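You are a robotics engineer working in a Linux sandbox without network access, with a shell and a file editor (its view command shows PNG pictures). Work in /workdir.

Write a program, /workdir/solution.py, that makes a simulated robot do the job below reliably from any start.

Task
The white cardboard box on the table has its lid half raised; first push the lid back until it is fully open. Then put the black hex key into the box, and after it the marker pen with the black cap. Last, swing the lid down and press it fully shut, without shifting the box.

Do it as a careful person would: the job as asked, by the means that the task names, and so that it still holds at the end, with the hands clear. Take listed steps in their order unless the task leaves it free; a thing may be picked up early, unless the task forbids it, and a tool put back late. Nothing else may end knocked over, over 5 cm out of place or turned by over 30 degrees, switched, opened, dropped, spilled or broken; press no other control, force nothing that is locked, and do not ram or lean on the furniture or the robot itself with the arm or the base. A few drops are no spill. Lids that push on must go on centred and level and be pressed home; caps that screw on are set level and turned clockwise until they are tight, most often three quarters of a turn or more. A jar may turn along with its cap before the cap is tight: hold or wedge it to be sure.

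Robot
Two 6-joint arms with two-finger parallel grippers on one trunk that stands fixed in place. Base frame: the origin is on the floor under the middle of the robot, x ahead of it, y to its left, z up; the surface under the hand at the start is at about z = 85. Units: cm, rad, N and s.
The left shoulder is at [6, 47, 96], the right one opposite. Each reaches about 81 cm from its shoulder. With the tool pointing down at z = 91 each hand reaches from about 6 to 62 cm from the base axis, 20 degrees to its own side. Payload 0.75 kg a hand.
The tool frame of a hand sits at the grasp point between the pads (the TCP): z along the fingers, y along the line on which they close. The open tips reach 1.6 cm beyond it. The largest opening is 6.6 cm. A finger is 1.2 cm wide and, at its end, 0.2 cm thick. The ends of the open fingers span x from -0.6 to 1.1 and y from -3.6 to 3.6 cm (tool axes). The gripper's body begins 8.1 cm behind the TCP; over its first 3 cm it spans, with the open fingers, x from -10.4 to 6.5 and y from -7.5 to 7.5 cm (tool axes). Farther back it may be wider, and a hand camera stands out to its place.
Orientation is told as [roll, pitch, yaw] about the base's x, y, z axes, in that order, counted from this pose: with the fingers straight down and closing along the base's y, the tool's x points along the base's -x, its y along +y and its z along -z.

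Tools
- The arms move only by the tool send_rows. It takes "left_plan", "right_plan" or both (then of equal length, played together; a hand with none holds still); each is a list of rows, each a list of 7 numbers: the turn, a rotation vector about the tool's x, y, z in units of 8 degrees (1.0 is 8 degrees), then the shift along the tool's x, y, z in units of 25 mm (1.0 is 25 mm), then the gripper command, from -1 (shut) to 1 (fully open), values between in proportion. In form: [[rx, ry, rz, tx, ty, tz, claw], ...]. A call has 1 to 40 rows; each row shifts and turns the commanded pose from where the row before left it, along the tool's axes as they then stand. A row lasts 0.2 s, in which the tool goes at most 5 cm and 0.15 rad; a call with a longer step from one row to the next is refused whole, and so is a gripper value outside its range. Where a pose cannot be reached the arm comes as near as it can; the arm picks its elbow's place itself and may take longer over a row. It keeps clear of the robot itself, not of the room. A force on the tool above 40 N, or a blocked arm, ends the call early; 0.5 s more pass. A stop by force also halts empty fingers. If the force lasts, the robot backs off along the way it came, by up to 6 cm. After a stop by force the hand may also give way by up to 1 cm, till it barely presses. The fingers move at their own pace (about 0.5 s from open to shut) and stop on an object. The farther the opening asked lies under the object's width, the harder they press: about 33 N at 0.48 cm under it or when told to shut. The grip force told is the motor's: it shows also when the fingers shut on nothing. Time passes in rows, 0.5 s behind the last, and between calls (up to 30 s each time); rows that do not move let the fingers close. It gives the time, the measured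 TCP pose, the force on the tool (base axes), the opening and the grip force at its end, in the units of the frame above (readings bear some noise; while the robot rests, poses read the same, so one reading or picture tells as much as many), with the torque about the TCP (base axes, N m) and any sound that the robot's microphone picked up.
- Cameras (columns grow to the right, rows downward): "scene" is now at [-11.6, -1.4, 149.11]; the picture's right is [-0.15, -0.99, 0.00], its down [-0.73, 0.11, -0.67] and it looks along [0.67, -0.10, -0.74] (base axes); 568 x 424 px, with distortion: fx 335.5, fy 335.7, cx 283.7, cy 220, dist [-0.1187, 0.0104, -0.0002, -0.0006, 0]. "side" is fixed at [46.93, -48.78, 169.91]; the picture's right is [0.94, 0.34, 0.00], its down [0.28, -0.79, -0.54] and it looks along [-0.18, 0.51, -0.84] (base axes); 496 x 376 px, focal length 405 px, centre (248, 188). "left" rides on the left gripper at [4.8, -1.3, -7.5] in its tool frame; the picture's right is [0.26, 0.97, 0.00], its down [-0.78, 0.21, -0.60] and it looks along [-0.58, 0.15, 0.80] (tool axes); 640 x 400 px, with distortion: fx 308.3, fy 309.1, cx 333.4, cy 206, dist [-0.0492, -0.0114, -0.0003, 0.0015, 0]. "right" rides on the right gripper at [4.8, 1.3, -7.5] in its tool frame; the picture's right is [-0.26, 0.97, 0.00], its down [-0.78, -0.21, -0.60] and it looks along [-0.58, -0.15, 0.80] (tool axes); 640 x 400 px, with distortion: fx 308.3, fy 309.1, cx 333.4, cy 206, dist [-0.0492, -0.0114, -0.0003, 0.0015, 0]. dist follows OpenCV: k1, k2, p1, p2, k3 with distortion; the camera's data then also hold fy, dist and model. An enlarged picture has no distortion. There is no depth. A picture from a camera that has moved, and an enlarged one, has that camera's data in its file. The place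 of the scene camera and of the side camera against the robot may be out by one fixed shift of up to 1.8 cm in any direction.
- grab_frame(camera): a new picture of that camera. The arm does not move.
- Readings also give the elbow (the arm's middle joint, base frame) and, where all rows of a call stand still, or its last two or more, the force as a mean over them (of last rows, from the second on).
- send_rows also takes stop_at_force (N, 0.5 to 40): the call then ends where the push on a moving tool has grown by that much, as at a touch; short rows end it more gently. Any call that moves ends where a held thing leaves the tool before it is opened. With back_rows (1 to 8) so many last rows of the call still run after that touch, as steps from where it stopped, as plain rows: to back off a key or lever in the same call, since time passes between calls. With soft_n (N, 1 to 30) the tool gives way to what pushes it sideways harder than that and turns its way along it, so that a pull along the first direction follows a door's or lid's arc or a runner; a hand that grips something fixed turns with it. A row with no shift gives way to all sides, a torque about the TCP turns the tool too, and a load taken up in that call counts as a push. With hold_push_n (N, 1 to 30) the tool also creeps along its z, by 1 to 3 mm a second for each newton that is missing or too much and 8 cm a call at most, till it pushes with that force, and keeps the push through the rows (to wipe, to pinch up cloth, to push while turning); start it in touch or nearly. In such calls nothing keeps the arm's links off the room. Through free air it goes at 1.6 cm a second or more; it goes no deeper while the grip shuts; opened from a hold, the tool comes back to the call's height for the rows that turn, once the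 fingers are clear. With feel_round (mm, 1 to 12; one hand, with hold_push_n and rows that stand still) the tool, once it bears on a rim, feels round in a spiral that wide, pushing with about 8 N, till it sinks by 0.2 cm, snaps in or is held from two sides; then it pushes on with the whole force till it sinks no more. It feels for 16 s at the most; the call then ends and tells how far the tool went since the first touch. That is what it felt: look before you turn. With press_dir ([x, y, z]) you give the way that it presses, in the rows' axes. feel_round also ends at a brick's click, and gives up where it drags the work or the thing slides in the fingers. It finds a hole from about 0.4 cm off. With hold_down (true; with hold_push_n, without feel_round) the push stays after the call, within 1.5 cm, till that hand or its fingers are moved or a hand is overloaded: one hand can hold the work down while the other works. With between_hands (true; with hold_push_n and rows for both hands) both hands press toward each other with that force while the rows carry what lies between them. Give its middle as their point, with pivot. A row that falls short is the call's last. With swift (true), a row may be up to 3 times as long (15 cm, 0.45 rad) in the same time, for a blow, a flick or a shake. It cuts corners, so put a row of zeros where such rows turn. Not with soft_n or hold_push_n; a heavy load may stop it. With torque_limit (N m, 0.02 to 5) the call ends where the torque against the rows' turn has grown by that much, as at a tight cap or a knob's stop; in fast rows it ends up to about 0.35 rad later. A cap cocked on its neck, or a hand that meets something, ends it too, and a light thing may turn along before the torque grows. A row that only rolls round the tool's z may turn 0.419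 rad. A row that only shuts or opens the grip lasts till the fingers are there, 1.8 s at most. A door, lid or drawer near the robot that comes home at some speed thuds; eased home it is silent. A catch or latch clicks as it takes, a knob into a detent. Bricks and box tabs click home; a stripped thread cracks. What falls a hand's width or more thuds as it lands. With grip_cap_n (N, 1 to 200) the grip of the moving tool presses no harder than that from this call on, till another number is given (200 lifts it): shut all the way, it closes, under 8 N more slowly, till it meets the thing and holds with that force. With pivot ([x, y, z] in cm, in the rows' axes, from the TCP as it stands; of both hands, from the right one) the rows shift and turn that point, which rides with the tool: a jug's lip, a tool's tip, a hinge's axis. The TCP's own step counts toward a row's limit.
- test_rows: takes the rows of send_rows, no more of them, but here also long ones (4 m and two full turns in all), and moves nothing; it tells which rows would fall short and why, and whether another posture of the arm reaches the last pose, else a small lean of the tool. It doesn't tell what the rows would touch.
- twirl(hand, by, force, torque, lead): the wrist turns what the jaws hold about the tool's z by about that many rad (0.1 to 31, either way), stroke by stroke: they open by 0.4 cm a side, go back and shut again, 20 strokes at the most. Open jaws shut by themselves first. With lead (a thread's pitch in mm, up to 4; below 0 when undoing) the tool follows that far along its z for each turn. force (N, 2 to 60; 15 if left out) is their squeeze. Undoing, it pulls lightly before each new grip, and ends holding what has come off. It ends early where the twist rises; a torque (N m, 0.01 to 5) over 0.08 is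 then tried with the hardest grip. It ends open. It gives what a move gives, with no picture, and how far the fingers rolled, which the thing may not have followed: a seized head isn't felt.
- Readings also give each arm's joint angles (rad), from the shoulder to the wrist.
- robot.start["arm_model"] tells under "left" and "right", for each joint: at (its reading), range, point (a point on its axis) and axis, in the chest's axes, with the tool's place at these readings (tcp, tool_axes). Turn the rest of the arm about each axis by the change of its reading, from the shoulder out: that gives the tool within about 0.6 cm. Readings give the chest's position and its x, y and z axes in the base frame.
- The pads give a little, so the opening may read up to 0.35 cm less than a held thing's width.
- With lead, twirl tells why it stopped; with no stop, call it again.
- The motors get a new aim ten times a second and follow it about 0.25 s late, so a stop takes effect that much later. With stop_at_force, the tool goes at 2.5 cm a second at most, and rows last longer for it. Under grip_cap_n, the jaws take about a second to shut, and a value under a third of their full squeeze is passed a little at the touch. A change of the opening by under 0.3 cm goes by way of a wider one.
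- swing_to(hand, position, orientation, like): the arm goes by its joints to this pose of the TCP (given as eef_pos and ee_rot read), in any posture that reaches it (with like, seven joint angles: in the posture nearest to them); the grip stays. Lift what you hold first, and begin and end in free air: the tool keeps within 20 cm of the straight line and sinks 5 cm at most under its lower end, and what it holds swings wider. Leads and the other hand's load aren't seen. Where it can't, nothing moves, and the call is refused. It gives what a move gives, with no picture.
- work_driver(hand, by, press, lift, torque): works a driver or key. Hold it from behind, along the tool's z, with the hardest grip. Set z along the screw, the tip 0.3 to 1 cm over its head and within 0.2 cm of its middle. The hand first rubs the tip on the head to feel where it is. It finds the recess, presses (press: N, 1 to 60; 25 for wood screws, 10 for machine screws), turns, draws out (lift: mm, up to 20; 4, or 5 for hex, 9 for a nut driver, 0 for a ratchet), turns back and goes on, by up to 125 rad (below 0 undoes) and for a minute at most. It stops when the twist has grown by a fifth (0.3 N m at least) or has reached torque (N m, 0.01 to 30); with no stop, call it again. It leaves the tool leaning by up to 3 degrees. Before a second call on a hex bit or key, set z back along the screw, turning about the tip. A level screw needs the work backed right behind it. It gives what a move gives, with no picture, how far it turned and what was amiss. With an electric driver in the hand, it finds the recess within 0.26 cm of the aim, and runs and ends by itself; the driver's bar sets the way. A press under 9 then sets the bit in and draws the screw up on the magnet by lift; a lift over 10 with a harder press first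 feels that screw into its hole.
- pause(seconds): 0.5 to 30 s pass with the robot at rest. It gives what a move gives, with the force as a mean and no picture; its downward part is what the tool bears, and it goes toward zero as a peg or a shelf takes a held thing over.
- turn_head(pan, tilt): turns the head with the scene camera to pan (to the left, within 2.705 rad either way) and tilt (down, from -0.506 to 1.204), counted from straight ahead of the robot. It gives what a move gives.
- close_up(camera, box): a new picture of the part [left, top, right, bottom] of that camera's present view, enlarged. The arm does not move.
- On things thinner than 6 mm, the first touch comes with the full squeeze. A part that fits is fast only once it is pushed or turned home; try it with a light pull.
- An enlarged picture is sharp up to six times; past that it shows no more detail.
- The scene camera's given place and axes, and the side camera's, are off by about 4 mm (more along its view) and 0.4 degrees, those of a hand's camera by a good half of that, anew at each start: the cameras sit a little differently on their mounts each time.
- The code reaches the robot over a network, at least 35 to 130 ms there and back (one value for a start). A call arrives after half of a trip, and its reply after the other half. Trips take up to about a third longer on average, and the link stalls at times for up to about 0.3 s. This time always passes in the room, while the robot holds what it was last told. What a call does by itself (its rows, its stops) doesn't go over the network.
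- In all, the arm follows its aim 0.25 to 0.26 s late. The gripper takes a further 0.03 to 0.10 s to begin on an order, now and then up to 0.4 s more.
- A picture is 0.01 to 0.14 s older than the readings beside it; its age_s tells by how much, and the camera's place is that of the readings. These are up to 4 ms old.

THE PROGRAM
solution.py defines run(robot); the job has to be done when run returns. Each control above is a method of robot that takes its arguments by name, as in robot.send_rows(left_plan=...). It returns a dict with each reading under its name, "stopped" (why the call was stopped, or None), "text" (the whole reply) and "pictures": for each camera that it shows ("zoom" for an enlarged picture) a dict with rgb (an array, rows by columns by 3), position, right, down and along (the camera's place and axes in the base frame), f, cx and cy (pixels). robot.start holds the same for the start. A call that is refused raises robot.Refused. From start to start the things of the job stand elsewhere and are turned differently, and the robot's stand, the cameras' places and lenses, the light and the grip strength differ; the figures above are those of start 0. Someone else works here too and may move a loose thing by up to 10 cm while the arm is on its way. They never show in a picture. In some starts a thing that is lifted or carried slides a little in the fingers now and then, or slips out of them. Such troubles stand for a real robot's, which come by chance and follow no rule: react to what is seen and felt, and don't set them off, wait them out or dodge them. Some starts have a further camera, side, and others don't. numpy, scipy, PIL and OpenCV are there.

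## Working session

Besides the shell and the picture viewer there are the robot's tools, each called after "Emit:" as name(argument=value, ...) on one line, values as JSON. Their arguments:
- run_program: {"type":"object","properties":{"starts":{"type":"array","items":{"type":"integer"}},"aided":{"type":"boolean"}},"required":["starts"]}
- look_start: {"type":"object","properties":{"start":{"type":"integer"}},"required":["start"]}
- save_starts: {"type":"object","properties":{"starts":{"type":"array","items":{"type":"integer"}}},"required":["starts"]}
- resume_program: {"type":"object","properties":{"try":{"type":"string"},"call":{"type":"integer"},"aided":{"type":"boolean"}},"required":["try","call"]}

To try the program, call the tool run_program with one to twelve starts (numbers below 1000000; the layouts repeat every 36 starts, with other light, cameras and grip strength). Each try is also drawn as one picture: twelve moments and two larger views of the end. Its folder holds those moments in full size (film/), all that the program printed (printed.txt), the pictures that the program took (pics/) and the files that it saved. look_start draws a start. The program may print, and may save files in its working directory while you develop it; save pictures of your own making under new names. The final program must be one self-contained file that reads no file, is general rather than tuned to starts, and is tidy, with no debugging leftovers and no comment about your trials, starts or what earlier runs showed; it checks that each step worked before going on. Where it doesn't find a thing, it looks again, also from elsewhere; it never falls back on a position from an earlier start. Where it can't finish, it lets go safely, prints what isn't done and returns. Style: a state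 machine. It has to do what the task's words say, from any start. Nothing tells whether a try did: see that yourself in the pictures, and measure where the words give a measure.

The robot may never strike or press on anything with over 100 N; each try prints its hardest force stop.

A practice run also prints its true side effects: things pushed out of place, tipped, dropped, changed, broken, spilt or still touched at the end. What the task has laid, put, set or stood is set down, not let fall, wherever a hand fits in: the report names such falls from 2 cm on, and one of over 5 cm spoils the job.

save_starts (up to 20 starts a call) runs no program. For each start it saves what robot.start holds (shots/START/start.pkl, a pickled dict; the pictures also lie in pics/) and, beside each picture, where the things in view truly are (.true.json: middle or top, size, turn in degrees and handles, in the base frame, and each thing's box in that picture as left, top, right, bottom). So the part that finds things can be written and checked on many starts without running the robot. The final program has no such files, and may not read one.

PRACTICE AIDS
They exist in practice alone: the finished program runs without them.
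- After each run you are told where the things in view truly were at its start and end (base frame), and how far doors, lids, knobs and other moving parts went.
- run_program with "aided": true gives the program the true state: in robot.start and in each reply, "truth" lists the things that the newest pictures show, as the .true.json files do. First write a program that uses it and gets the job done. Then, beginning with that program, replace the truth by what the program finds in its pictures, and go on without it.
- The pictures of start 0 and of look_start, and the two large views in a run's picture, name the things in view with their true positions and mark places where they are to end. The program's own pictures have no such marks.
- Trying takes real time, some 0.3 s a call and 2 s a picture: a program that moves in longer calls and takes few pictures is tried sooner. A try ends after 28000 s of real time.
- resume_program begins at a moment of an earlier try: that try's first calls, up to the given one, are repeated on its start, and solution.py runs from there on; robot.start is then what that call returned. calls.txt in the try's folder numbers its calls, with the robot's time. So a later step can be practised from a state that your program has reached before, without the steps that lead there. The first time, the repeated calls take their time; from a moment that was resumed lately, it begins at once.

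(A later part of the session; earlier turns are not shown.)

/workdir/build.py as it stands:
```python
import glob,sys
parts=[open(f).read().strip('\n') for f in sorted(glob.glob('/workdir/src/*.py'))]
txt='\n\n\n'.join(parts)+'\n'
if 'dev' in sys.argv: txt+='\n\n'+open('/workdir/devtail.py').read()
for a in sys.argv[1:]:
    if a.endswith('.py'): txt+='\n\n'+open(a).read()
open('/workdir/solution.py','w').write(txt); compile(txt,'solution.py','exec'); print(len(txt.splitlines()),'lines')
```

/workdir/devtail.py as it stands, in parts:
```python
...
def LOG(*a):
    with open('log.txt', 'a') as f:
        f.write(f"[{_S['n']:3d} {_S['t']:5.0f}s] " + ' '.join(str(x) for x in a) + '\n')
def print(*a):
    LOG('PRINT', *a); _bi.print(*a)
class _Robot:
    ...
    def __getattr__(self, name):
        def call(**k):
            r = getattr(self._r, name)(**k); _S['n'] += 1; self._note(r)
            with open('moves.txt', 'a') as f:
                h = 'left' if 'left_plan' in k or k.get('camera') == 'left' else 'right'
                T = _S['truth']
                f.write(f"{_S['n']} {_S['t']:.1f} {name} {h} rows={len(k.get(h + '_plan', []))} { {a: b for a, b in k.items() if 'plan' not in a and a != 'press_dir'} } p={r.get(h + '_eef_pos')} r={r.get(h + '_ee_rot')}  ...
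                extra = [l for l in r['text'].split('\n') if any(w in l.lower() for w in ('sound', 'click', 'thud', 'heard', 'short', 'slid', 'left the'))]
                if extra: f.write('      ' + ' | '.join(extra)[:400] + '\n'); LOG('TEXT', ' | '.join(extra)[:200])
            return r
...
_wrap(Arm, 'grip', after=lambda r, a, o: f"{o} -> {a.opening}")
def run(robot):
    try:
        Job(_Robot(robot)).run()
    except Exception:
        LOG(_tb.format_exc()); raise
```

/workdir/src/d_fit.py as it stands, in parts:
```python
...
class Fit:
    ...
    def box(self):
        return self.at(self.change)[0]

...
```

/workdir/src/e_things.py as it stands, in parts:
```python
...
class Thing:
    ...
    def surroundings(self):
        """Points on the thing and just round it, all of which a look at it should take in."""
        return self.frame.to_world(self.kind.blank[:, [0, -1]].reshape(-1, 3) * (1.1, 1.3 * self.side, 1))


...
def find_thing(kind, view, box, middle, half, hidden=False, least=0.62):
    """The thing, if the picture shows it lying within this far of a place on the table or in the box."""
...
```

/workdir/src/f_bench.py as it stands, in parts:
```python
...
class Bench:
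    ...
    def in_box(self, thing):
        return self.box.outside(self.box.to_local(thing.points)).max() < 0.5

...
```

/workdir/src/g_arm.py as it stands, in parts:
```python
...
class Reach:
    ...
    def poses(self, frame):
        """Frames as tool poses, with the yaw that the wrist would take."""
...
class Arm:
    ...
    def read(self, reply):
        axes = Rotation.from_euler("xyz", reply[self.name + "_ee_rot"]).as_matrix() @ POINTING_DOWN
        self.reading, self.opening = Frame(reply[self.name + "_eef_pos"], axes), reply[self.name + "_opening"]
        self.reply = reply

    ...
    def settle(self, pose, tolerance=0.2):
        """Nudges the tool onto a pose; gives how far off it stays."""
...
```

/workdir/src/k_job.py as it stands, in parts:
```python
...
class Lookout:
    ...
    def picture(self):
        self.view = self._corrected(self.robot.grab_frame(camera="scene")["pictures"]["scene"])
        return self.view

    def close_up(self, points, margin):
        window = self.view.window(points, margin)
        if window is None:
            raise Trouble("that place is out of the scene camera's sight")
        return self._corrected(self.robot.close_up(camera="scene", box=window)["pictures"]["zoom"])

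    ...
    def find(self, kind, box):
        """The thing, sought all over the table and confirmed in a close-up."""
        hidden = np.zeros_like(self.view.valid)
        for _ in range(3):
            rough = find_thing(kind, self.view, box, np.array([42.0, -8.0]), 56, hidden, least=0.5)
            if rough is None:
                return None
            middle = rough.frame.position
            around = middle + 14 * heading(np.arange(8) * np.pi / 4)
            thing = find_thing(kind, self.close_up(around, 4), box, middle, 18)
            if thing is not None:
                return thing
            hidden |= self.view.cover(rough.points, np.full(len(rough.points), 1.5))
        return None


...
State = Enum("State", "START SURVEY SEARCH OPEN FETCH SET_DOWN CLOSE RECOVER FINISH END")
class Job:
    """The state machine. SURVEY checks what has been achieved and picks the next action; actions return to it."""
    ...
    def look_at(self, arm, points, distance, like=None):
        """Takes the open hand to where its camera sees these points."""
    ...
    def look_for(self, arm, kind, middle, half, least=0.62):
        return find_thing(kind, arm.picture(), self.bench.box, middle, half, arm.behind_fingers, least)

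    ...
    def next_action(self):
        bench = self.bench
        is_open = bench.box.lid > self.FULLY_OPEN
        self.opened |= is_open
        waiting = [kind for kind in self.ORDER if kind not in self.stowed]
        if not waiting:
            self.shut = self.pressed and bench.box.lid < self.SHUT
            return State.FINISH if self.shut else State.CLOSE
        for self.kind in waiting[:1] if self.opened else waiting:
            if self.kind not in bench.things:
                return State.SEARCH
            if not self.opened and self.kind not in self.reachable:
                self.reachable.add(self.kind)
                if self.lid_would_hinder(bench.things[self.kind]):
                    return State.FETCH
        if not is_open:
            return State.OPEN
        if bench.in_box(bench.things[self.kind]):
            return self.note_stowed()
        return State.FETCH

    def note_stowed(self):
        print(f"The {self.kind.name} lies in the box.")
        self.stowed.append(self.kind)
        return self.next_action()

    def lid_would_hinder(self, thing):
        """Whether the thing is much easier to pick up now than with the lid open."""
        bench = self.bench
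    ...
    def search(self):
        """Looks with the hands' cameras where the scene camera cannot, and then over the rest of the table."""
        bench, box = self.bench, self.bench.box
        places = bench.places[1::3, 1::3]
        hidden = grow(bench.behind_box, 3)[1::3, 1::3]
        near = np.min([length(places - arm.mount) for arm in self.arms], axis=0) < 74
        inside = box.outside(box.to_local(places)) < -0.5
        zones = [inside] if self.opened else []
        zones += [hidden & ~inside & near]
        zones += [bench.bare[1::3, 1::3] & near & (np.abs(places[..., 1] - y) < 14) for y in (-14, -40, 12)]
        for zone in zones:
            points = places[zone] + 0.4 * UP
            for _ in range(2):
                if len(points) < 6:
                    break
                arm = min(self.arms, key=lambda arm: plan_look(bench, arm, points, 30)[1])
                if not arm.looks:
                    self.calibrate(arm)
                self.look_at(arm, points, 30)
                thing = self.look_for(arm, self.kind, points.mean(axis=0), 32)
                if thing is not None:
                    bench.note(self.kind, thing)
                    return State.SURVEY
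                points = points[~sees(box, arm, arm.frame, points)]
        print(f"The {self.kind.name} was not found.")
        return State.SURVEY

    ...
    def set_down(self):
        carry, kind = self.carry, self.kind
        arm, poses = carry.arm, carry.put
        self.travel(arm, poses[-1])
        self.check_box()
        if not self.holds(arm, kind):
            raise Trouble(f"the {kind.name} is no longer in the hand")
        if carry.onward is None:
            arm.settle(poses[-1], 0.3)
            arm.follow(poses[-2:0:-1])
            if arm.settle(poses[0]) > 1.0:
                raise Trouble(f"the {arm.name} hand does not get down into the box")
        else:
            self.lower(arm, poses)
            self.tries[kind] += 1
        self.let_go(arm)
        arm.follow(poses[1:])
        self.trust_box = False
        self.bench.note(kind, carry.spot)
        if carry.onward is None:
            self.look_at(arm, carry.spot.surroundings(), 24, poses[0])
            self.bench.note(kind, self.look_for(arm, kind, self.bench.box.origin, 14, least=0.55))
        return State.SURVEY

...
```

View /workdir/runs/011_start16/film.png

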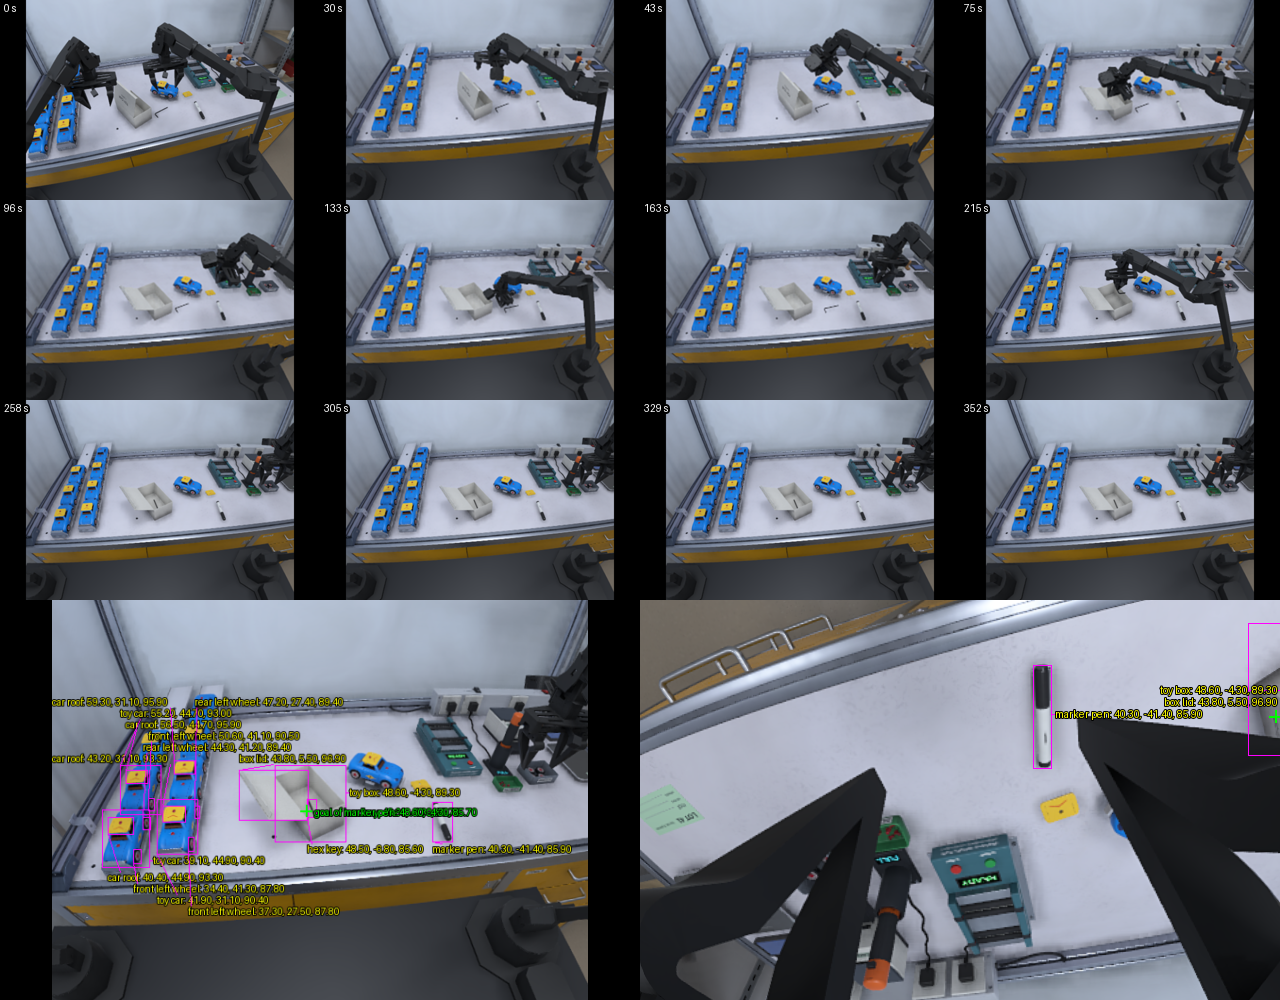

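```bash
cd /workdir && python - <<'E'
p='src/k_job.py'; s=open(p).read()
s=s.replace('''        if carry.onward is None:
            self.look_at(arm, carry.spot.surroundings(), 24, poses[0])
            self.bench.note(kind, self.look_for(arm, kind, self.bench.box.origin, 14, least=0.55))
        return State.SURVEY
''','''        if carry.onward is None:
            self.look_at(arm, carry.spot.surroundings(), 24, poses[0])
            self.note(kind, self.look_for(arm, kind, self.bench.box.origin, 14, least=0.55))
        return State.SURVEY
''')
s=s.replace('''        if bench.in_box(bench.things[self.kind]):
            return self.note_stowed()
        return State.FETCH

    def note_stowed(self):
        print(f"The {self.kind.name} lies in the box.")
        self.stowed.append(self.kind)
        return self.next_action()
''','''        if bench.in_box(bench.things[self.kind]):
            self.note(self.kind, bench.things[self.kind])
            return self.next_action()
        return State.FETCH

    def note(self, kind, thing):
        self.bench.note(kind, thing)
        if thing is not None and self.bench.in_box(thing):
            print(f"The {kind.name} lies in the box.")
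            self.stowed.append(kind)
''')
s=s.replace('''                    bench.note(self.kind, thing)
                    return State.SURVEY''','''                    self.note(self.kind, thing)
                    return State.SURVEY''')
s=s.replace('''rough = find_thing(kind, self.view, box, np.array([42.0, -8.0]), 56, hidden, least=0.5)''','''rough = find_thing(kind, self.view, box, np.array([22.0, -14.0]), 52, hidden, least=0.5)''')
s=s.replace('''thing = find_thing(kind, self.close_up(around, 4), box, middle, 18)''','''thing = find_thing(kind, self.close_up(around, 4), box, middle, 18, least=0.8)''')
open(p,'w').write(s)
p='devtail.py'; s=open(p).read()
s=s.replace("""box={T.get('toy box', {}).get('centre')}""","""box={T.get('toy box', {}).get('centre')} key={T.get('hex key', {}).get('centre')} pen={T.get('marker pen', {}).get('centre')}""")
s=s.replace("def run(robot):","""_lower = Job.lower
def _lower2(arm, poses):
    arm.settle(poses[-1], 0.4); arm.picture(); LOG('hover picture'); _lower(arm, poses)
Job.lower = staticmethod(_lower2)
_sd = Job.set_down
def _sd2(job):
    job.carry.arm.picture(); LOG('held picture'); return _sd(job)
Job.set_down = _sd2
def run(robot):""")
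open(p,'w').write(s)
E
python build.py dev
cat > lg.sh <<'E'
#!/bin/bash
# short log of a run
f=$(ls -d runs/$1_* | head -1); grep -v -E "plan_route|plan_look|settle|  grip |press_down \[.*\]$" $f/log.txt | cut -c1-${2:-200}
E
chmod +x lg.sh
```

```text
1771 lines
```

Emit:
run_program(starts=[0,2], aided=true)

```text
start 0: the program ran to its end; ended at 545 s after 408 calls; force stops 0; side effects: none; picture: runs/012_start0/film.png
truly, at the start (base frame, cm): box lid middle [47.6, 6.4, 99.7], turned to 74.9 degrees (shut 0.0, open 150.0); hex key middle [40.9, -12.8, 85.2], turned -81.0 degrees; toy box middle [43.9, 7.6, 89.3], turned -108.0 degrees; marker pen middle [36.3, -25.8, 85.9], turned -60.0 degrees; car roof middle [38.2, 36.1, 93.3], turned -90.0 degrees; front left wheel middle [32.3, 32.5, 87.8], turned to 0.1 degrees (shut 0.0, open 360.0); front right wheel middle [47.9, -22.7, 89.7], turned to 0.0 degrees (shut 0.0, open 360.0); car roof middle [54.7, -19.4, 94.1], turned -35.0 degrees; rear left wheel middle [42.2, 32.4, 89.4], turned to 0.1 degrees (shut 0.0, open 360.0); toy car middle [36.9, 36.1, 90.4], turned -90.0 degrees; rear right wheel middle [53.6, -14.5, 89.7], turned to 0.0 degrees (shut 0.0, open 360.0); toy car middle [53.7, -20.8, 91.5], turned -35.0 degrees; front left wheel middle [48.5, 32.5, 90.5], turned to 0.3 degrees (shut 0.0, open 360.0); front left wheel middle [53.9, -26.9, 89.7], turned to 0.0 degrees (shut 0.0, open 360.0); car roof middle [54.3, 36.1, 95.9], turned -90.0 degrees; toy car middle [53.0, 36.1, 93.0], turned -90.0 degrees
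truly, at the end (base frame, cm): box lid middle [43.4, 7.8, 93.6], turned to -0.0 degrees (shut 0.0, open 150.0); hex key middle [44.9, 9.1, 85.6], turned -109.0 degrees; toy box middle [44.0, 7.6, 89.3], turned -109.0 degrees; marker pen middle [44.8, 7.3, 86.6], turned 62.0 degrees; car roof middle [35.4, 49.9, 93.3], turned -91.0 degrees; car roof middle [38.2, 36.1, 93.3], turned -90.0 degrees; roof screw middle [38.8, 36.1, 93.5], turned -90.0 degrees; toy car middle [34.1, 49.9, 90.4], turned -91.0 degrees; bonnet screw middle [33.5, 36.2, 90.7], turned -90.0 degrees; front left wheel middle [29.4, 46.3, 87.8], turned to 0.1 degrees (shut 0.0, open 360.0); rear left wheel middle [39.3, 46.2, 89.4], turned to 0.1 degrees (shut 0.0, open 360.0); toy car middle [36.9, 36.1, 90.4], turned -90.0 degrees; car roof middle [51.5, 49.7, 95.9], turned -91.0 degrees; front left wheel middle [45.6, 46.1, 90.5], turned to 0.3 degrees (shut 0.0, open 360.0); front left wheel middle [32.3, 32.5, 87.8], turned to 0.1 degrees (shut 0.0, open 360.0); toy car middle [50.2, 49.7, 93.0], turned -91.0 degrees
truly, parts that move: box lid turns from 0 (shut) to 150 (open) degrees: 74.9 at the start, -0 to 150 on the way, -0 at the end; front left wheel turns from 0 (shut) to 360 (open) degrees: 0.1 at the start, 0.1 to 0.1 on the way, 0.1 at the end; front right wheel turns from 0 (shut) to 360 (open) degrees: 0 at the start, 0 to 0 on the way, 0 at the end; rear left wheel turns from 0 (shut) to 360 (open) degrees: 0.1 at the start, 0 to 0.1 on the way, 0.1 at the end; rear right wheel turns from 0 (shut) to 360 (open) degrees: 0 at the start, 0 to 0 on the way, 0 at the end; front left wheel turns from 0 (shut) to 360 (open) degrees: 0.3 at the start, 0.3 to 0.3 on the way, 0.3 at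 the end; front left wheel turns from 0 (shut) to 360 (open) degrees: 0 at the start, 0 to 0 on the way, 0 at the end; rear left wheel turns from 0 (shut) to 360 (open) degrees: 0.1 at the start, 0.1 to 0.1 on the way, 0.1 at the end
The hex key lies in the box.
The marker pen lies in the box.
Done: key and pen are in the box, its lid is shut.

start 2: the program ran to its end; ended at 647 s after 490 calls; force stops 0; side effects: none; picture: runs/012_start2/film.png
truly, at the start (base frame, cm): box lid middle [53.9, 14.3, 99.7], turned to 74.9 degrees (shut 0.0, open 150.0); hex key middle [59.6, -7.7, 85.2], turned -152.0 degrees; toy box middle [52.1, 17.8, 89.3], turned -152.0 degrees; marker pen middle [57.1, -23.0, 85.9], turned -82.0 degrees; front left wheel middle [47.3, 37.5, 87.8], turned to 0.1 degrees (shut 0.0, open 360.0); car roof middle [53.2, 41.1, 93.3], turned -90.0 degrees; toy car middle [51.9, 41.2, 90.4], turned -90.0 degrees; rear left wheel middle [57.2, 37.4, 89.4], turned to 0.1 degrees (shut 0.0, open 360.0); front right wheel middle [62.9, -17.7, 89.7], turned to 0.0 degrees (shut 0.0, open 360.0)
truly, at the end (base frame, cm): box lid middle [51.2, 18.8, 93.6], turned to -0.0 degrees (shut 0.0, open 150.0); hex key middle [49.6, 16.9, 85.6], turned -153.0 degrees; toy box middle [51.5, 18.3, 89.3], turned -151.0 degrees; marker pen middle [51.7, 18.6, 86.4], turned -152.0 degrees; bonnet screw middle [48.5, 41.2, 90.7], turned -90.0 degrees; front left wheel middle [44.4, 51.3, 87.8], turned to 0.1 degrees (shut 0.0, open 360.0); car roof middle [50.4, 54.9, 93.3], turned -91.0 degrees; car roof middle [53.2, 41.1, 93.3], turned -90.0 degrees; front left wheel middle [47.3, 37.5, 87.8], turned to 0.1 degrees (shut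 0.0, open 360.0); toy car middle [49.1, 54.9, 90.4], turned -91.0 degrees; toy car middle [51.9, 41.2, 90.4], turned -90.0 degrees; rear left wheel middle [54.3, 51.2, 89.4], turned to 0.1 degrees (shut 0.0, open 360.0); rear left wheel middle [57.2, 37.4, 89.4], turned to 0.1 degrees (shut 0.0, open 360.0); front left wheel middle [60.6, 51.1, 90.5], turned to 0.3 degrees (shut 0.0, open 360.0); bonnet screw middle [64.6, 41.2, 93.3], turned -90.0 degrees
truly, parts that move: box lid turns from 0 (shut) to 150 (open) degrees: 74.9 at the start, -0 to 150 on the way, -0 at the end; front left wheel turns from 0 (shut) to 360 (open) degrees: 0.1 at the start, 0.1 to 0.1 on the way, 0.1 at the end; rear left wheel turns from 0 (shut) to 360 (open) degrees: 0.1 at the start, 0.1 to 0.1 on the way, 0.1 at the end; front right wheel turns from 0 (shut) to 360 (open) degrees: 0 at the start, 0 to 0 on the way, 0 at the end; front left wheel turns from 0 (shut) to 360 (open) degrees: 0.1 at the start, 0.1 to 0.1 on the way, 0.1 at the end; rear left wheel turns from 0 (shut) to 360 (open) degrees: 0.1 at the start, 0.1 to 0.1 on the way, 0.1 at the end; front left wheel turns from 0 (shut) to 360 (open) degrees: 0.1 at the start, 0.1 to 0.1 on the way, 0.1 at the end; front left wheel turns from 0 (shut) to 360 (open) degrees: 0.3 at the start, 0.3 to 0.3 on the way, 0.3 at the end
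SET_DOWN: the left arm stopped: stopped in row 4 (left hand): the held thing left the tool; the commanded pose is now the measured one
The hex key lies in the box.
FETCH: no way found to carry the marker pen
FETCH: no way found to carry the marker pen
FETCH: no way found to carry the marker pen
The marker pen lies in the box.
Done: key and pen are in the box, its lid is shut.
```

```bash
cd /workdir && sed -i 's/ls -d runs\/$1_\* | head -1/ls -d runs\/$1 | head -1/' lg.sh && ./lg.sh 012_start0 190 | grep -v -E "next_action|survey =" | head -90; cat runs/012_start0/film/*.txt 2>/dev/null | head; ls runs/012_start0
```

```text
[  0     0s] start ========== cpu 0
[  9    11s]   measure_box box [43.49  8.94] yaw 251.7 lid 74.4 | err [-0.41  1.34] -0.3 true lid 74.9 q 0.88 cam [-0.   -0.01  0.   -0.    0.   -0.55] (0.2s)
[ 10    11s]   find hex key [ 38.81 -11.5 ] yaw 279 side 1 sc 1.00 | err [-0.55  1.54] 0 z 85.2 (1.7s)
[ 11    11s]   find marker pen [ 35.71 -24.34] yaw 300 side 1 sc 0.99 | err [-0.59  1.46] 0 z 85.9 (1.2s)
[ 11    11s] open_lid ========== cpu 5
[ 11    11s]   plan_stroke left to 150 cost 0.30 open 0.0 n [ 0.99  0.47 -0.41 -4.4   7.38 -0.02  0.01  0.01  0.02] (1.5s)
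[ 19    26s]   learn left saw [1.62 0.28 0.58] [-0.6   1.85  0.41] sd [0.17 0.25 0.14] [0.09 0.06 0.08] total [1.59 0.28 0.58] [-0.6   1.84  0.4 ] (0.0s)
[ 29    40s]   learn left saw [-0.09  0.3  -0.08] [ 0.13  0.22 -0.08] sd [0.26 0.24 0.17] [0.1  0.13 0.07] total [1.73 0.27 0.06] [-0.44  1.89  0.02] (0.0s)
[ 29    40s]   calibrate q 0.71 seen 0.91 (4.0s)
[ 66    83s]   measure_box box [43.45  8.96] yaw 251.8 lid 150.9 | err [-0.45  1.36] 0.8 true lid 150.0 q 0.82 cam [ 0. -0. -0.  0.  0.  0.] (0.2s)
[ 67    83s]   find hex key [ 38.85 -11.62] yaw 280 side 1 sc 1.00 | err [-0.52  1.42] 1 z 85.2 (1.6s)
[ 68    83s]   find marker pen [ 35.78 -24.35] yaw 301 side 1 sc 1.00 | err [-0.52  1.45] 1 z 85.9 (1.0s)
[ 68    83s] fetch ========== cpu 17
[ 68    83s]   plan_carry right cost 0.79 grip [ 0.01  0.04 -0.    0.55] relay True spot [28.95 -1.52] all [('l', True, 2.2), ('r', True, 2.2), ('l', False, 2.0), ('r', False, 0.8)] (5.7s)
[ 78   106s]   learn right saw [ 1.41  3.35 -1.41] [-0.54  0.61  0.05] sd [0.2  0.27 0.12] [0.1  0.07 0.06] total [ 1.44  3.14 -1.37] [-0.56  0.6   0.03] (0.0s)
[ 78   106s]   calibrate q 0.73 seen 0.97 (2.5s)
[ 85   116s]   look_for hex key [ 38.61 -11.99] yaw 279 side 1 sc 1.00 | err [-0.76  1.05] 0 z 85.2 (0.4s)
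[ 85   116s]   replan cost 0.74 grip [ 0.21 -0.   -0.01  0.57] (1.5s)
[ 91   124s] hover picture
[ 95   130s]   press_down [ 38.69 -12.19  87.09   1.74  -0.    -0.  ] tipz 0.49 F [0.8, 0.3, 7.1] (0.0s)
[ 97   133s]   press_down [ 38.76 -12.21  87.11   1.74  -0.    -0.  ] tipz 0.51 F [2.2, 1.6, 7.2] (0.0s)
[102   139s] held picture
[102   139s] set_down ========== cpu 27
[109   145s] hover picture
[113   153s]   press_down [28.92 -1.3  87.04  1.29 -0.01  0.  ] tipz 0.44 F [2.3, 4.0, 7.5] (0.0s)
[128   170s]   measure_box box [43.45  8.96] yaw 251.7 lid 150.9 | err [-0.45  1.36] 0.7 true lid 150.0 q 0.82 cam [ 0. -0.  0.  0.  0.  0.] (0.2s)
[129   170s]   find hex key [29.27 -0.79] yaw 255 side 1 sc 1.00 | err [-0.54  1.16] 2 z 85.2 (1.9s)
[130   170s]   find marker pen [ 35.81 -24.38] yaw 302 side 1 sc 1.00 | err [-0.49  1.42] 2 z 85.9 (1.1s)
[130   170s] fetch ========== cpu 34
[130   170s]   plan_carry left cost 0.65 grip [0.43 0.   0.04 0.67] relay False spot [42.75  9.01] all [('l', True, 0.6), ('r', True, 1.8)] (2.2s)
[139   188s]   learn left saw [-0.08 -0.14  0.23] [ 0.01 -0.04  0.02] sd [0.27 0.3  0.15] [0.15 0.14 0.05] total [ 1.41  0.03 -0.71] [-0.69  1.59 -0.05] (0.0s)
[139   188s]   calibrate q 0.70 seen 0.91 (2.5s)
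[145   197s]   look_for hex key [29.5  -0.77] yaw 254 side 1 sc 0.98 | err [-0.32  1.18] 1 z 85.2 (0.5s)
[145   197s]   replan cost 0.59 grip [ 0.57 -0.04  0.03  0.27] (1.1s)
[155   212s] hover picture
[159   218s]   press_down [29.18 -1.34 87.06 -1.85  0.02 -0.04] tipz 0.46 F [5.0, -8.0, 10.6] (0.0s)
[161   221s]   press_down [29.15 -1.38 87.05 -1.85  0.02 -0.04] tipz 0.45 F [-1.2, 1.8, 6.2] (0.0s)
[166   227s] held picture
[166   227s] set_down ========== cpu 41
[195   262s]   look_for hex key [43.22 11.09] yaw 253 side 1 sc 0.97 | err [-0.4   1.51] 1 z 85.6 (0.2s)
[195   262s] PRINT The hex key lies in the box.
[202   269s]   measure_box box [43.55  8.94] yaw 251.8 lid 151.5 | err [-0.45  1.34] 0.8 true lid 150.0 q 0.82 cam [ 0. -0. -0.  0.  0.  0.] (0.2s)
[203   269s]   find marker pen [ 35.72 -24.34] yaw 301 side 1 sc 1.00 | err [-0.58  1.46] 1 z 85.9 (1.0s)
[203   269s] fetch ========== cpu 45
[203   269s]   plan_carry right cost 1.06 grip [-0.18 -0.06  0.04  0.27] relay True spot [29.38 -3.88] all [('r', True, 2.1), ('r', False, 1.1)] (3.5s)
[210   284s]   look_for marker pen [ 35.67 -24.2 ] yaw 300 side 1 sc 1.00 | err [-0.63  1.6 ] 0 z 85.9 (0.3s)
[210   284s]   replan cost 0.97 grip [ 0.15  0.   -0.02  0.3 ] (1.3s)
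[216   292s] hover picture
[220   298s]   press_down [ 35.93 -24.57  87.12  -1.05  -0.01  -0.  ] tipz 0.52 F [-4.7, -3.7, 7.3] (0.0s)
[222   301s]   press_down [ 36.05 -24.49  87.1   -1.05  -0.01  -0.  ] tipz 0.50 F [-2.2, -4.1, 8.9] (0.0s)
[227   306s] held picture
[227   306s] set_down ========== cpu 51
[235   314s] hover picture
[239   322s]   press_down [29.31 -4.19 87.03 -1.57 -0.02  0.01] tipz 0.44 F [0.4, 1.3, 6.7] (0.0s)
[255   341s]   measure_box box [43.56  8.94] yaw 251.8 lid 151.5 | err [-0.44  1.34] 0.8 true lid 150.0 q 0.81 cam [-0. -0. -0.  0.  0.  0.] (0.2s)
[256   341s]   find marker pen [29.44 -3.97] yaw 273 side 1 sc 0.98 | err [-0.56  1.23] 3 z 85.9 (1.2s)
[256   341s] fetch ========== cpu 56
[256   341s]   plan_carry left cost 1.19 grip [-2.59  0.02  0.06  0.76] relay False spot [44.18  8.8 ] all [('l', True, 1.2), ('r', True, 3.1)] (2.2s)
[264   355s]   learn left saw [-0.25  0.67 -0.2 ] [ 0.12  0.07 -0.04] sd [0.19 0.22 0.14] [0.08 0.07 0.06] total [1.49 0.76 0.37] [-0.45  1.97  0.29] (0.0s)
[264   355s]   calibrate q 0.70 seen 0.80 (2.6s)
[274   370s]   look_for marker pen [29.9  -3.87] yaw 270 side 1 sc 1.00 | err [-0.1   1.33] -0 z 85.9 (0.5s)
[274   370s]   replan cost 1.01 grip [-1.42 -0.06  0.07  0.79] (1.0s)
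[280   379s] hover picture
[284   385s]   press_down [29.8  -2.2  87.15  1.56  0.07 -0.06] tipz 0.57 F [0.8, 1.9, 8.5] (0.0s)
[286   388s]   press_down [29.79 -2.3  87.12  1.56  0.07 -0.07] tipz 0.54 F [0.6, 2.6, 7.1] (0.0s)
[291   394s] held picture
[291   394s] set_down ========== cpu 63
[322   434s]   look_for marker pen [44.7   8.11] yaw 65 side 1 sc 0.80 | err [-0.3   0.91] 2 z 86.6 (0.2s)
[322   434s] PRINT The marker pen lies in the box.
[330   443s]   measure_box box [43.72  8.87] yaw 251.8 lid 151.7 | err [-0.38  1.37] 0.8 true lid 150.0 q 0.82 cam [ 0. -0. -0.  0. -0.  0.] (0.2s)
[330   443s] close_lid ========== cpu 68
[330   443s]   plan_stroke left to 65 cost 0.72 open 6.6 n [-0.9  -0.07 -1.1  -8.6   7.96 -0.02  0.04  0.04  1.72] (3.2s)
[337   454s]   learn left saw [-0.88 -0.47  0.17] [ 0.18  0.26 -0.37] sd [0.18 0.18 0.1 ] [0.06 0.05 0.08] total [ 0.69  0.53 -0.47] [-0.56  1.94  0.04] (0.0s)
[337   454s]   calibrate q 0.71 seen 0.96 (2.5s)
[376   502s]   measure_box box [43.76  8.88] yaw 251.2 lid 4.7 | err [-0.34  1.38] 0.2 true lid 5.4 q 0.83 cam [-0.  0.  0. -0. -0. -0.] (0.2s)
[376   502s] close_lid ========== cpu 77
[376   502s]   plan_stroke left to 0 cost 0.25 open 0.0 n [ 1.18  0.09 -0.16 -0.02  9.2   0.   -0.04  0.04  0.  ] (0.9s)
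[384   513s]   learn left saw [ 0.14  2.39 -0.43] [0.5  0.15 0.03] sd [0.25 0.28 0.12] [0.07 0.07 0.09] total [1.55 1.08 0.07] [ 0.18  2.13 -0.25] (0.0s)
[384   513s]   calibrate q 0.75 seen 0.95 (2.0s)
[396   529s] TEXT heard: thud
[397   532s]   press_down [40.51 10.14 95.44  1.18  0.06 -0.14] tipz 8.88 F [8.5, -8.4, 19.0] (0.0s)
[408   544s]   measure_box box [43.61  8.98] yaw 250.6 lid -0.8 | err [-0.39  1.38] -0.4 true lid -0.0 q 0.85 cam [-0.  0.  0. -0. -0. -0.] (0.2s)
[408   544s] finish ========== cpu 82
[408   544s] PRINT Done: key and pen are in the box, its lid is shut.
bench_011.pkl
bench_068.pkl
bench_130.pkl
bench_203.pkl
bench_256.pkl
bench_330.pkl
bench_376.pkl
bench_408.pkl
calls.txt
film
film.png
log.txt
moves.txt
pics
printed.txt
solution.py
```

```bash
cd /workdir && ./lg.sh 012_start2 190 | grep -v -E "next_action|survey =|measure_box|find " | head -100; awk '{for(i=1;i<=NF;i++) if($i ~ /^box=/){b=$i $(i+1)}; if(b!=l){print $1,$2,$3,$4,b; l=b}}' runs/012_start2/moves.txt
```

```text
[  0     0s] start ========== cpu 0
[ 12    11s] open_lid ========== cpu 6
[ 12    11s]   plan_stroke left to 150 cost 0.32 open 0.0 n [-0.47  0.51 -0.4   4.45  7.15 -0.    0.01  0.01  0.02] (1.4s)
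[ 19    24s]   learn left saw [ 4.52 -0.83 -3.66] [1.23 0.67 0.47] sd [0.24 0.21 0.15] [0.07 0.09 0.08] total [ 4.24 -0.96 -3.52] [1.18 0.71 0.42] (0.0s)
[ 24    30s]   learn left saw [ 0.89  0.49 -0.73] [ 0.41 -0.02  0.37] sd [0.24 0.19 0.15] [0.07 0.1  0.08] total [ 5.22 -1.22 -4.22] [1.41 0.6  0.41] (0.0s)
[ 24    30s]   calibrate q 0.70 seen 0.92 (5.2s)
[ 63    73s] fetch ========== cpu 19
[ 63    73s]   plan_carry right cost 3.19 grip [ 2.22  0.54 -0.02  0.51] relay True spot [43.  -1.5] all [('l', True, 18.3), ('l', False, 30.8), ('r', False, 3.2)] (4.3s)
[ 72    91s]   learn right saw [-1.09 -1.83  0.89] [0.38 1.78 0.29] sd [0.24 0.18 0.13] [0.06 0.09 0.05] total [-0.96 -1.8   0.91] [0.38 1.75 0.27] (0.0s)
[ 72    91s]   calibrate q 0.72 seen 0.95 (2.5s)
[ 79   101s]   look_for hex key [59.69 -4.95] yaw 207 side 1 sc 1.00 | err [0.82 1.38] -1 z 85.2 (0.3s)
[ 79   101s]   replan cost 3.03 grip [ 2.13  0.46 -0.03  0.66] (1.2s)
[ 85   108s] hover picture
[ 89   114s]   press_down [57.32 -6.23 87.25  0.46  0.4   0.23] tipz 0.73 F [-1.4, 0.2, 6.6] (0.0s)
[ 91   117s]   press_down [57.39 -6.36 87.22  0.46  0.4   0.23] tipz 0.70 F [3.1, 2.2, 6.8] (0.0s)
[ 96   123s] held picture
[ 96   123s] set_down ========== cpu 28
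[106   135s] hover picture
[111   141s]   press_down [43.57 -3.98 87.25  1.67 -0.06  0.47] tipz 0.73 F [-2.8, -4.1, 7.7] (0.0s)
[128   159s] fetch ========== cpu 35
[128   159s]   plan_carry left cost 1.47 grip [-0.44 -0.2   0.01  0.87] relay False spot [51.47 18.36] all [('l', True, 1.5)] (1.0s)
[136   173s]   learn left saw [-2.47 -0.99 -0.35] [-0.83  0.45 -0.54] sd [0.23 0.2  0.13] [0.06 0.08 0.06] total [ 3.63 -1.43 -4.05] [1.01 0.99 0.45] (0.0s)
[136   173s]   calibrate q 0.59 seen 0.93 (3.0s)
[142   182s]   look_for hex key [42.77 -1.62] yaw 271 side 1 sc 0.99 | err [0.51 1.43] -1 z 85.2 (0.4s)
[142   182s]   replan cost 1.44 grip [-0.79 -0.19  0.07  0.78] (1.1s)
[148   189s] hover picture
[152   195s]   press_down [42.49 -0.18 87.28  1.58  0.08 -0.2 ] tipz 0.76 F [-6.3, 8.5, 5.2] (0.0s)
[154   198s]   press_down [42.39 -0.24 87.21  1.58  0.07 -0.19] tipz 0.68 F [-9.2, 12.3, 8.0] (0.0s)
[159   204s] held picture
[159   204s] set_down ========== cpu 41
[174   224s] TEXT stopped in row 4 (left hand): the held thing left the tool; the commanded pose is now the measured one
[174   224s] PRINT SET_DOWN: the left arm stopped: stopped in row 4 (left hand): the held thing left the tool; the commanded pose is now the measured one
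[174   224s] recover ========== cpu 43
[187   233s] search ========== cpu 52
[194   250s]   look_for hex key [50.28 19.17] yaw 204 side 1 sc 0.90 | err [0.51 1.75] -0 z 85.6 (0.4s)
[194   250s] PRINT The hex key lies in the box.
[202   256s] fetch ========== cpu 56
[202   256s] PRINT FETCH: no way found to carry the marker pen
[202   256s] recover ========== cpu 58
[205   256s] fetch ========== cpu 61
[205   256s]   plan_carry right cost 3.90 grip [-2.28 -0.3   0.34  0.98] relay True spot [43.61  0.27] all [('r', False, 3.9)] (1.8s)
[213   276s]   look_for marker pen [ 58.22 -21.43] yaw 277 side 1 sc 0.99 | err [1.12 1.57] -1 z 85.9 (0.1s)
[213   276s]   replan cost 4.44 grip [-1.87 -0.36  0.45  0.95] (1.3s)
[219   283s] hover picture
[223   289s]   press_down [ 57.45 -18.98  87.73   1.61   0.48  -0.32] tipz 1.45 F [-13.2, -8.0, 7.8] (0.0s)
[225   292s]   press_down [ 57.62 -18.82  87.5    1.6    0.49  -0.31] tipz 1.22 F [4.4, 6.7, 9.6] (0.0s)
[230   298s] held picture
[230   298s] set_down ========== cpu 65
[245   318s] hover picture
[249   323s]   press_down [43.23 -2.13 87.34 -2.03 -0.27  0.51] tipz 1.07 F [4.8, 2.7, 7.5] (0.0s)
[267   344s] fetch ========== cpu 70
[267   344s] PRINT FETCH: no way found to carry the marker pen
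[267   344s] recover ========== cpu 75
[270   344s] fetch ========== cpu 78
[270   344s]   plan_carry right cost 3.84 grip [-0.38 -0.25  0.17  0.87] relay True spot [43.33  0.58] all [('l', True, 10.9), ('l', False, 22.7), ('r', False, 3.8)] (4.4s)
[278   371s]   look_for marker pen [43.82  0.69] yaw 70 side 1 sc 0.96 | err [0.62 1.79] 1 z 85.9 (0.2s)
[278   371s]   replan cost 3.54 grip [-0.39 -0.27  0.17  0.87] (1.5s)
[284   378s] hover picture
[288   384s]   press_down [43.51 -0.43 87.29 -1.95 -0.06  0.32] tipz 0.82 F [-9.4, -10.8, 7.0] (0.0s)
[290   387s]   press_down [43.56 -0.39 87.19 -1.95 -0.06  0.32] tipz 0.73 F [-6.0, -8.2, 8.5] (0.0s)
[295   393s] held picture
[295   393s] set_down ========== cpu 85
[304   402s] hover picture
[310   409s]   press_down [43.03 -0.4  87.12 -1.98 -0.05  0.33] tipz 0.66 F [-2.5, -4.1, 6.5] (0.0s)
[330   432s] fetch ========== cpu 90
[330   432s] PRINT FETCH: no way found to carry the marker pen
[330   432s] recover ========== cpu 94
[333   432s] fetch ========== cpu 98
[333   432s]   plan_carry left cost 1.97 grip [-1.87  0.14 -0.12  0.77] relay False spot [52.78 18.92] all [('l', True, 2.0), ('l', False, 13.3), ('r', False, 3.8)] (4.4s)
[340   454s]   learn left saw [-1.27 -0.62 -0.18] [ 0.15  0.7  -0.02] sd [0.28 0.22 0.13] [0.08 0.1  0.05] total [ 3.83 -2.54 -3.91] [1.03 1.13 0.2 ] (0.0s)
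[340   454s]   calibrate q 0.65 seen 0.88 (3.3s)
[348   467s]   look_for marker pen [43.69  0.85] yaw 66 side 1 sc 0.96 | err [1.19 1.85] -1 z 86.0 (0.2s)
[348   467s]   replan cost 1.48 grip [-1.26  0.12 -0.22  0.69] (1.2s)
[354   475s] hover picture
[358   481s]   press_down [43.09 -0.1  87.71 -2.    0.16 -0.21] tipz 1.15 F [-7.9, 11.1, 5.0] (0.0s)
[360   484s]   press_down [43.14 -0.12 87.55 -1.99  0.17 -0.21] tipz 0.98 F [-5.3, 7.8, 12.1] (0.0s)
[365   489s] held picture
[365   489s] set_down ========== cpu 108
[402   534s]   look_for marker pen [52.77 20.66] yaw 207 side 1 sc 0.94 | err [0.97 2.16] -1 z 86.4 (0.2s)
[402   534s] PRINT The marker pen lies in the box.
[409   541s] close_lid ========== cpu 113
[409   541s]   plan_stroke right to 65 cost 0.54 open 0.0 n [0.03 0.23 0.99 8.24 8.97 0.22 0.16 0.   0.91] (1.6s)
[419   556s]   learn right saw [ 0.17  0.07 -0.22] [ 0.02 -0.01 -0.01] sd [0.21 0.17 0.13] [0.06 0.07 0.05] total [-0.78 -1.76  0.87] [0.4  1.74 0.2 ] (0.0s)
[419   556s]   calibrate q 0.76 seen 0.99 (2.7s)
[457   603s] close_lid ========== cpu 121
[457   603s]   plan_stroke left to 0 cost 0.23 open 0.0 n [ 0.48  0.15 -0.03 -0.01  9.2   0.08 -0.05  0.03  0.  ] (0.7s)
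[464   611s]   learn left saw [0.56 0.77 0.02] [ 0.26 -0.    0.03] sd [0.28 0.24 0.13] [0.07 0.08 0.1 ] total [ 3.81 -1.34 -4.49] [1.36 1.39 0.3 ] (0.0s)
[464   611s]   calibrate q 0.68 seen 0.96 (2.6s)
[478   630s] TEXT heard: thud
[479   633s]   press_down [50.71 23.2  95.99  0.55  0.11 -0.01] tipz 9.38 F [-9.0, 5.6, 10.3] (0.0s)
[490   645s] finish ========== cpu 129
[490   645s] PRINT Done: key and pen are in the box, its lid is shut.
1 1.4 send_rows left box=[52.1,17.8,
49 60.4 send_rows left box=[52.2,17.7,
50 61.5 send_rows left box=[52.2,17.6,
51 63.1 send_rows left box=[52.1,17.8,
389 519.2 send_rows left box=[52.2,17.7,
390 520.4 send_rows left box=[52.1,17.8,
391 522.0 send_rows left box=[51.6,18.2,
479 632.9 send_rows left box=[51.7,18.1,
480 634.0 send_rows left box=[51.5,18.3,
```

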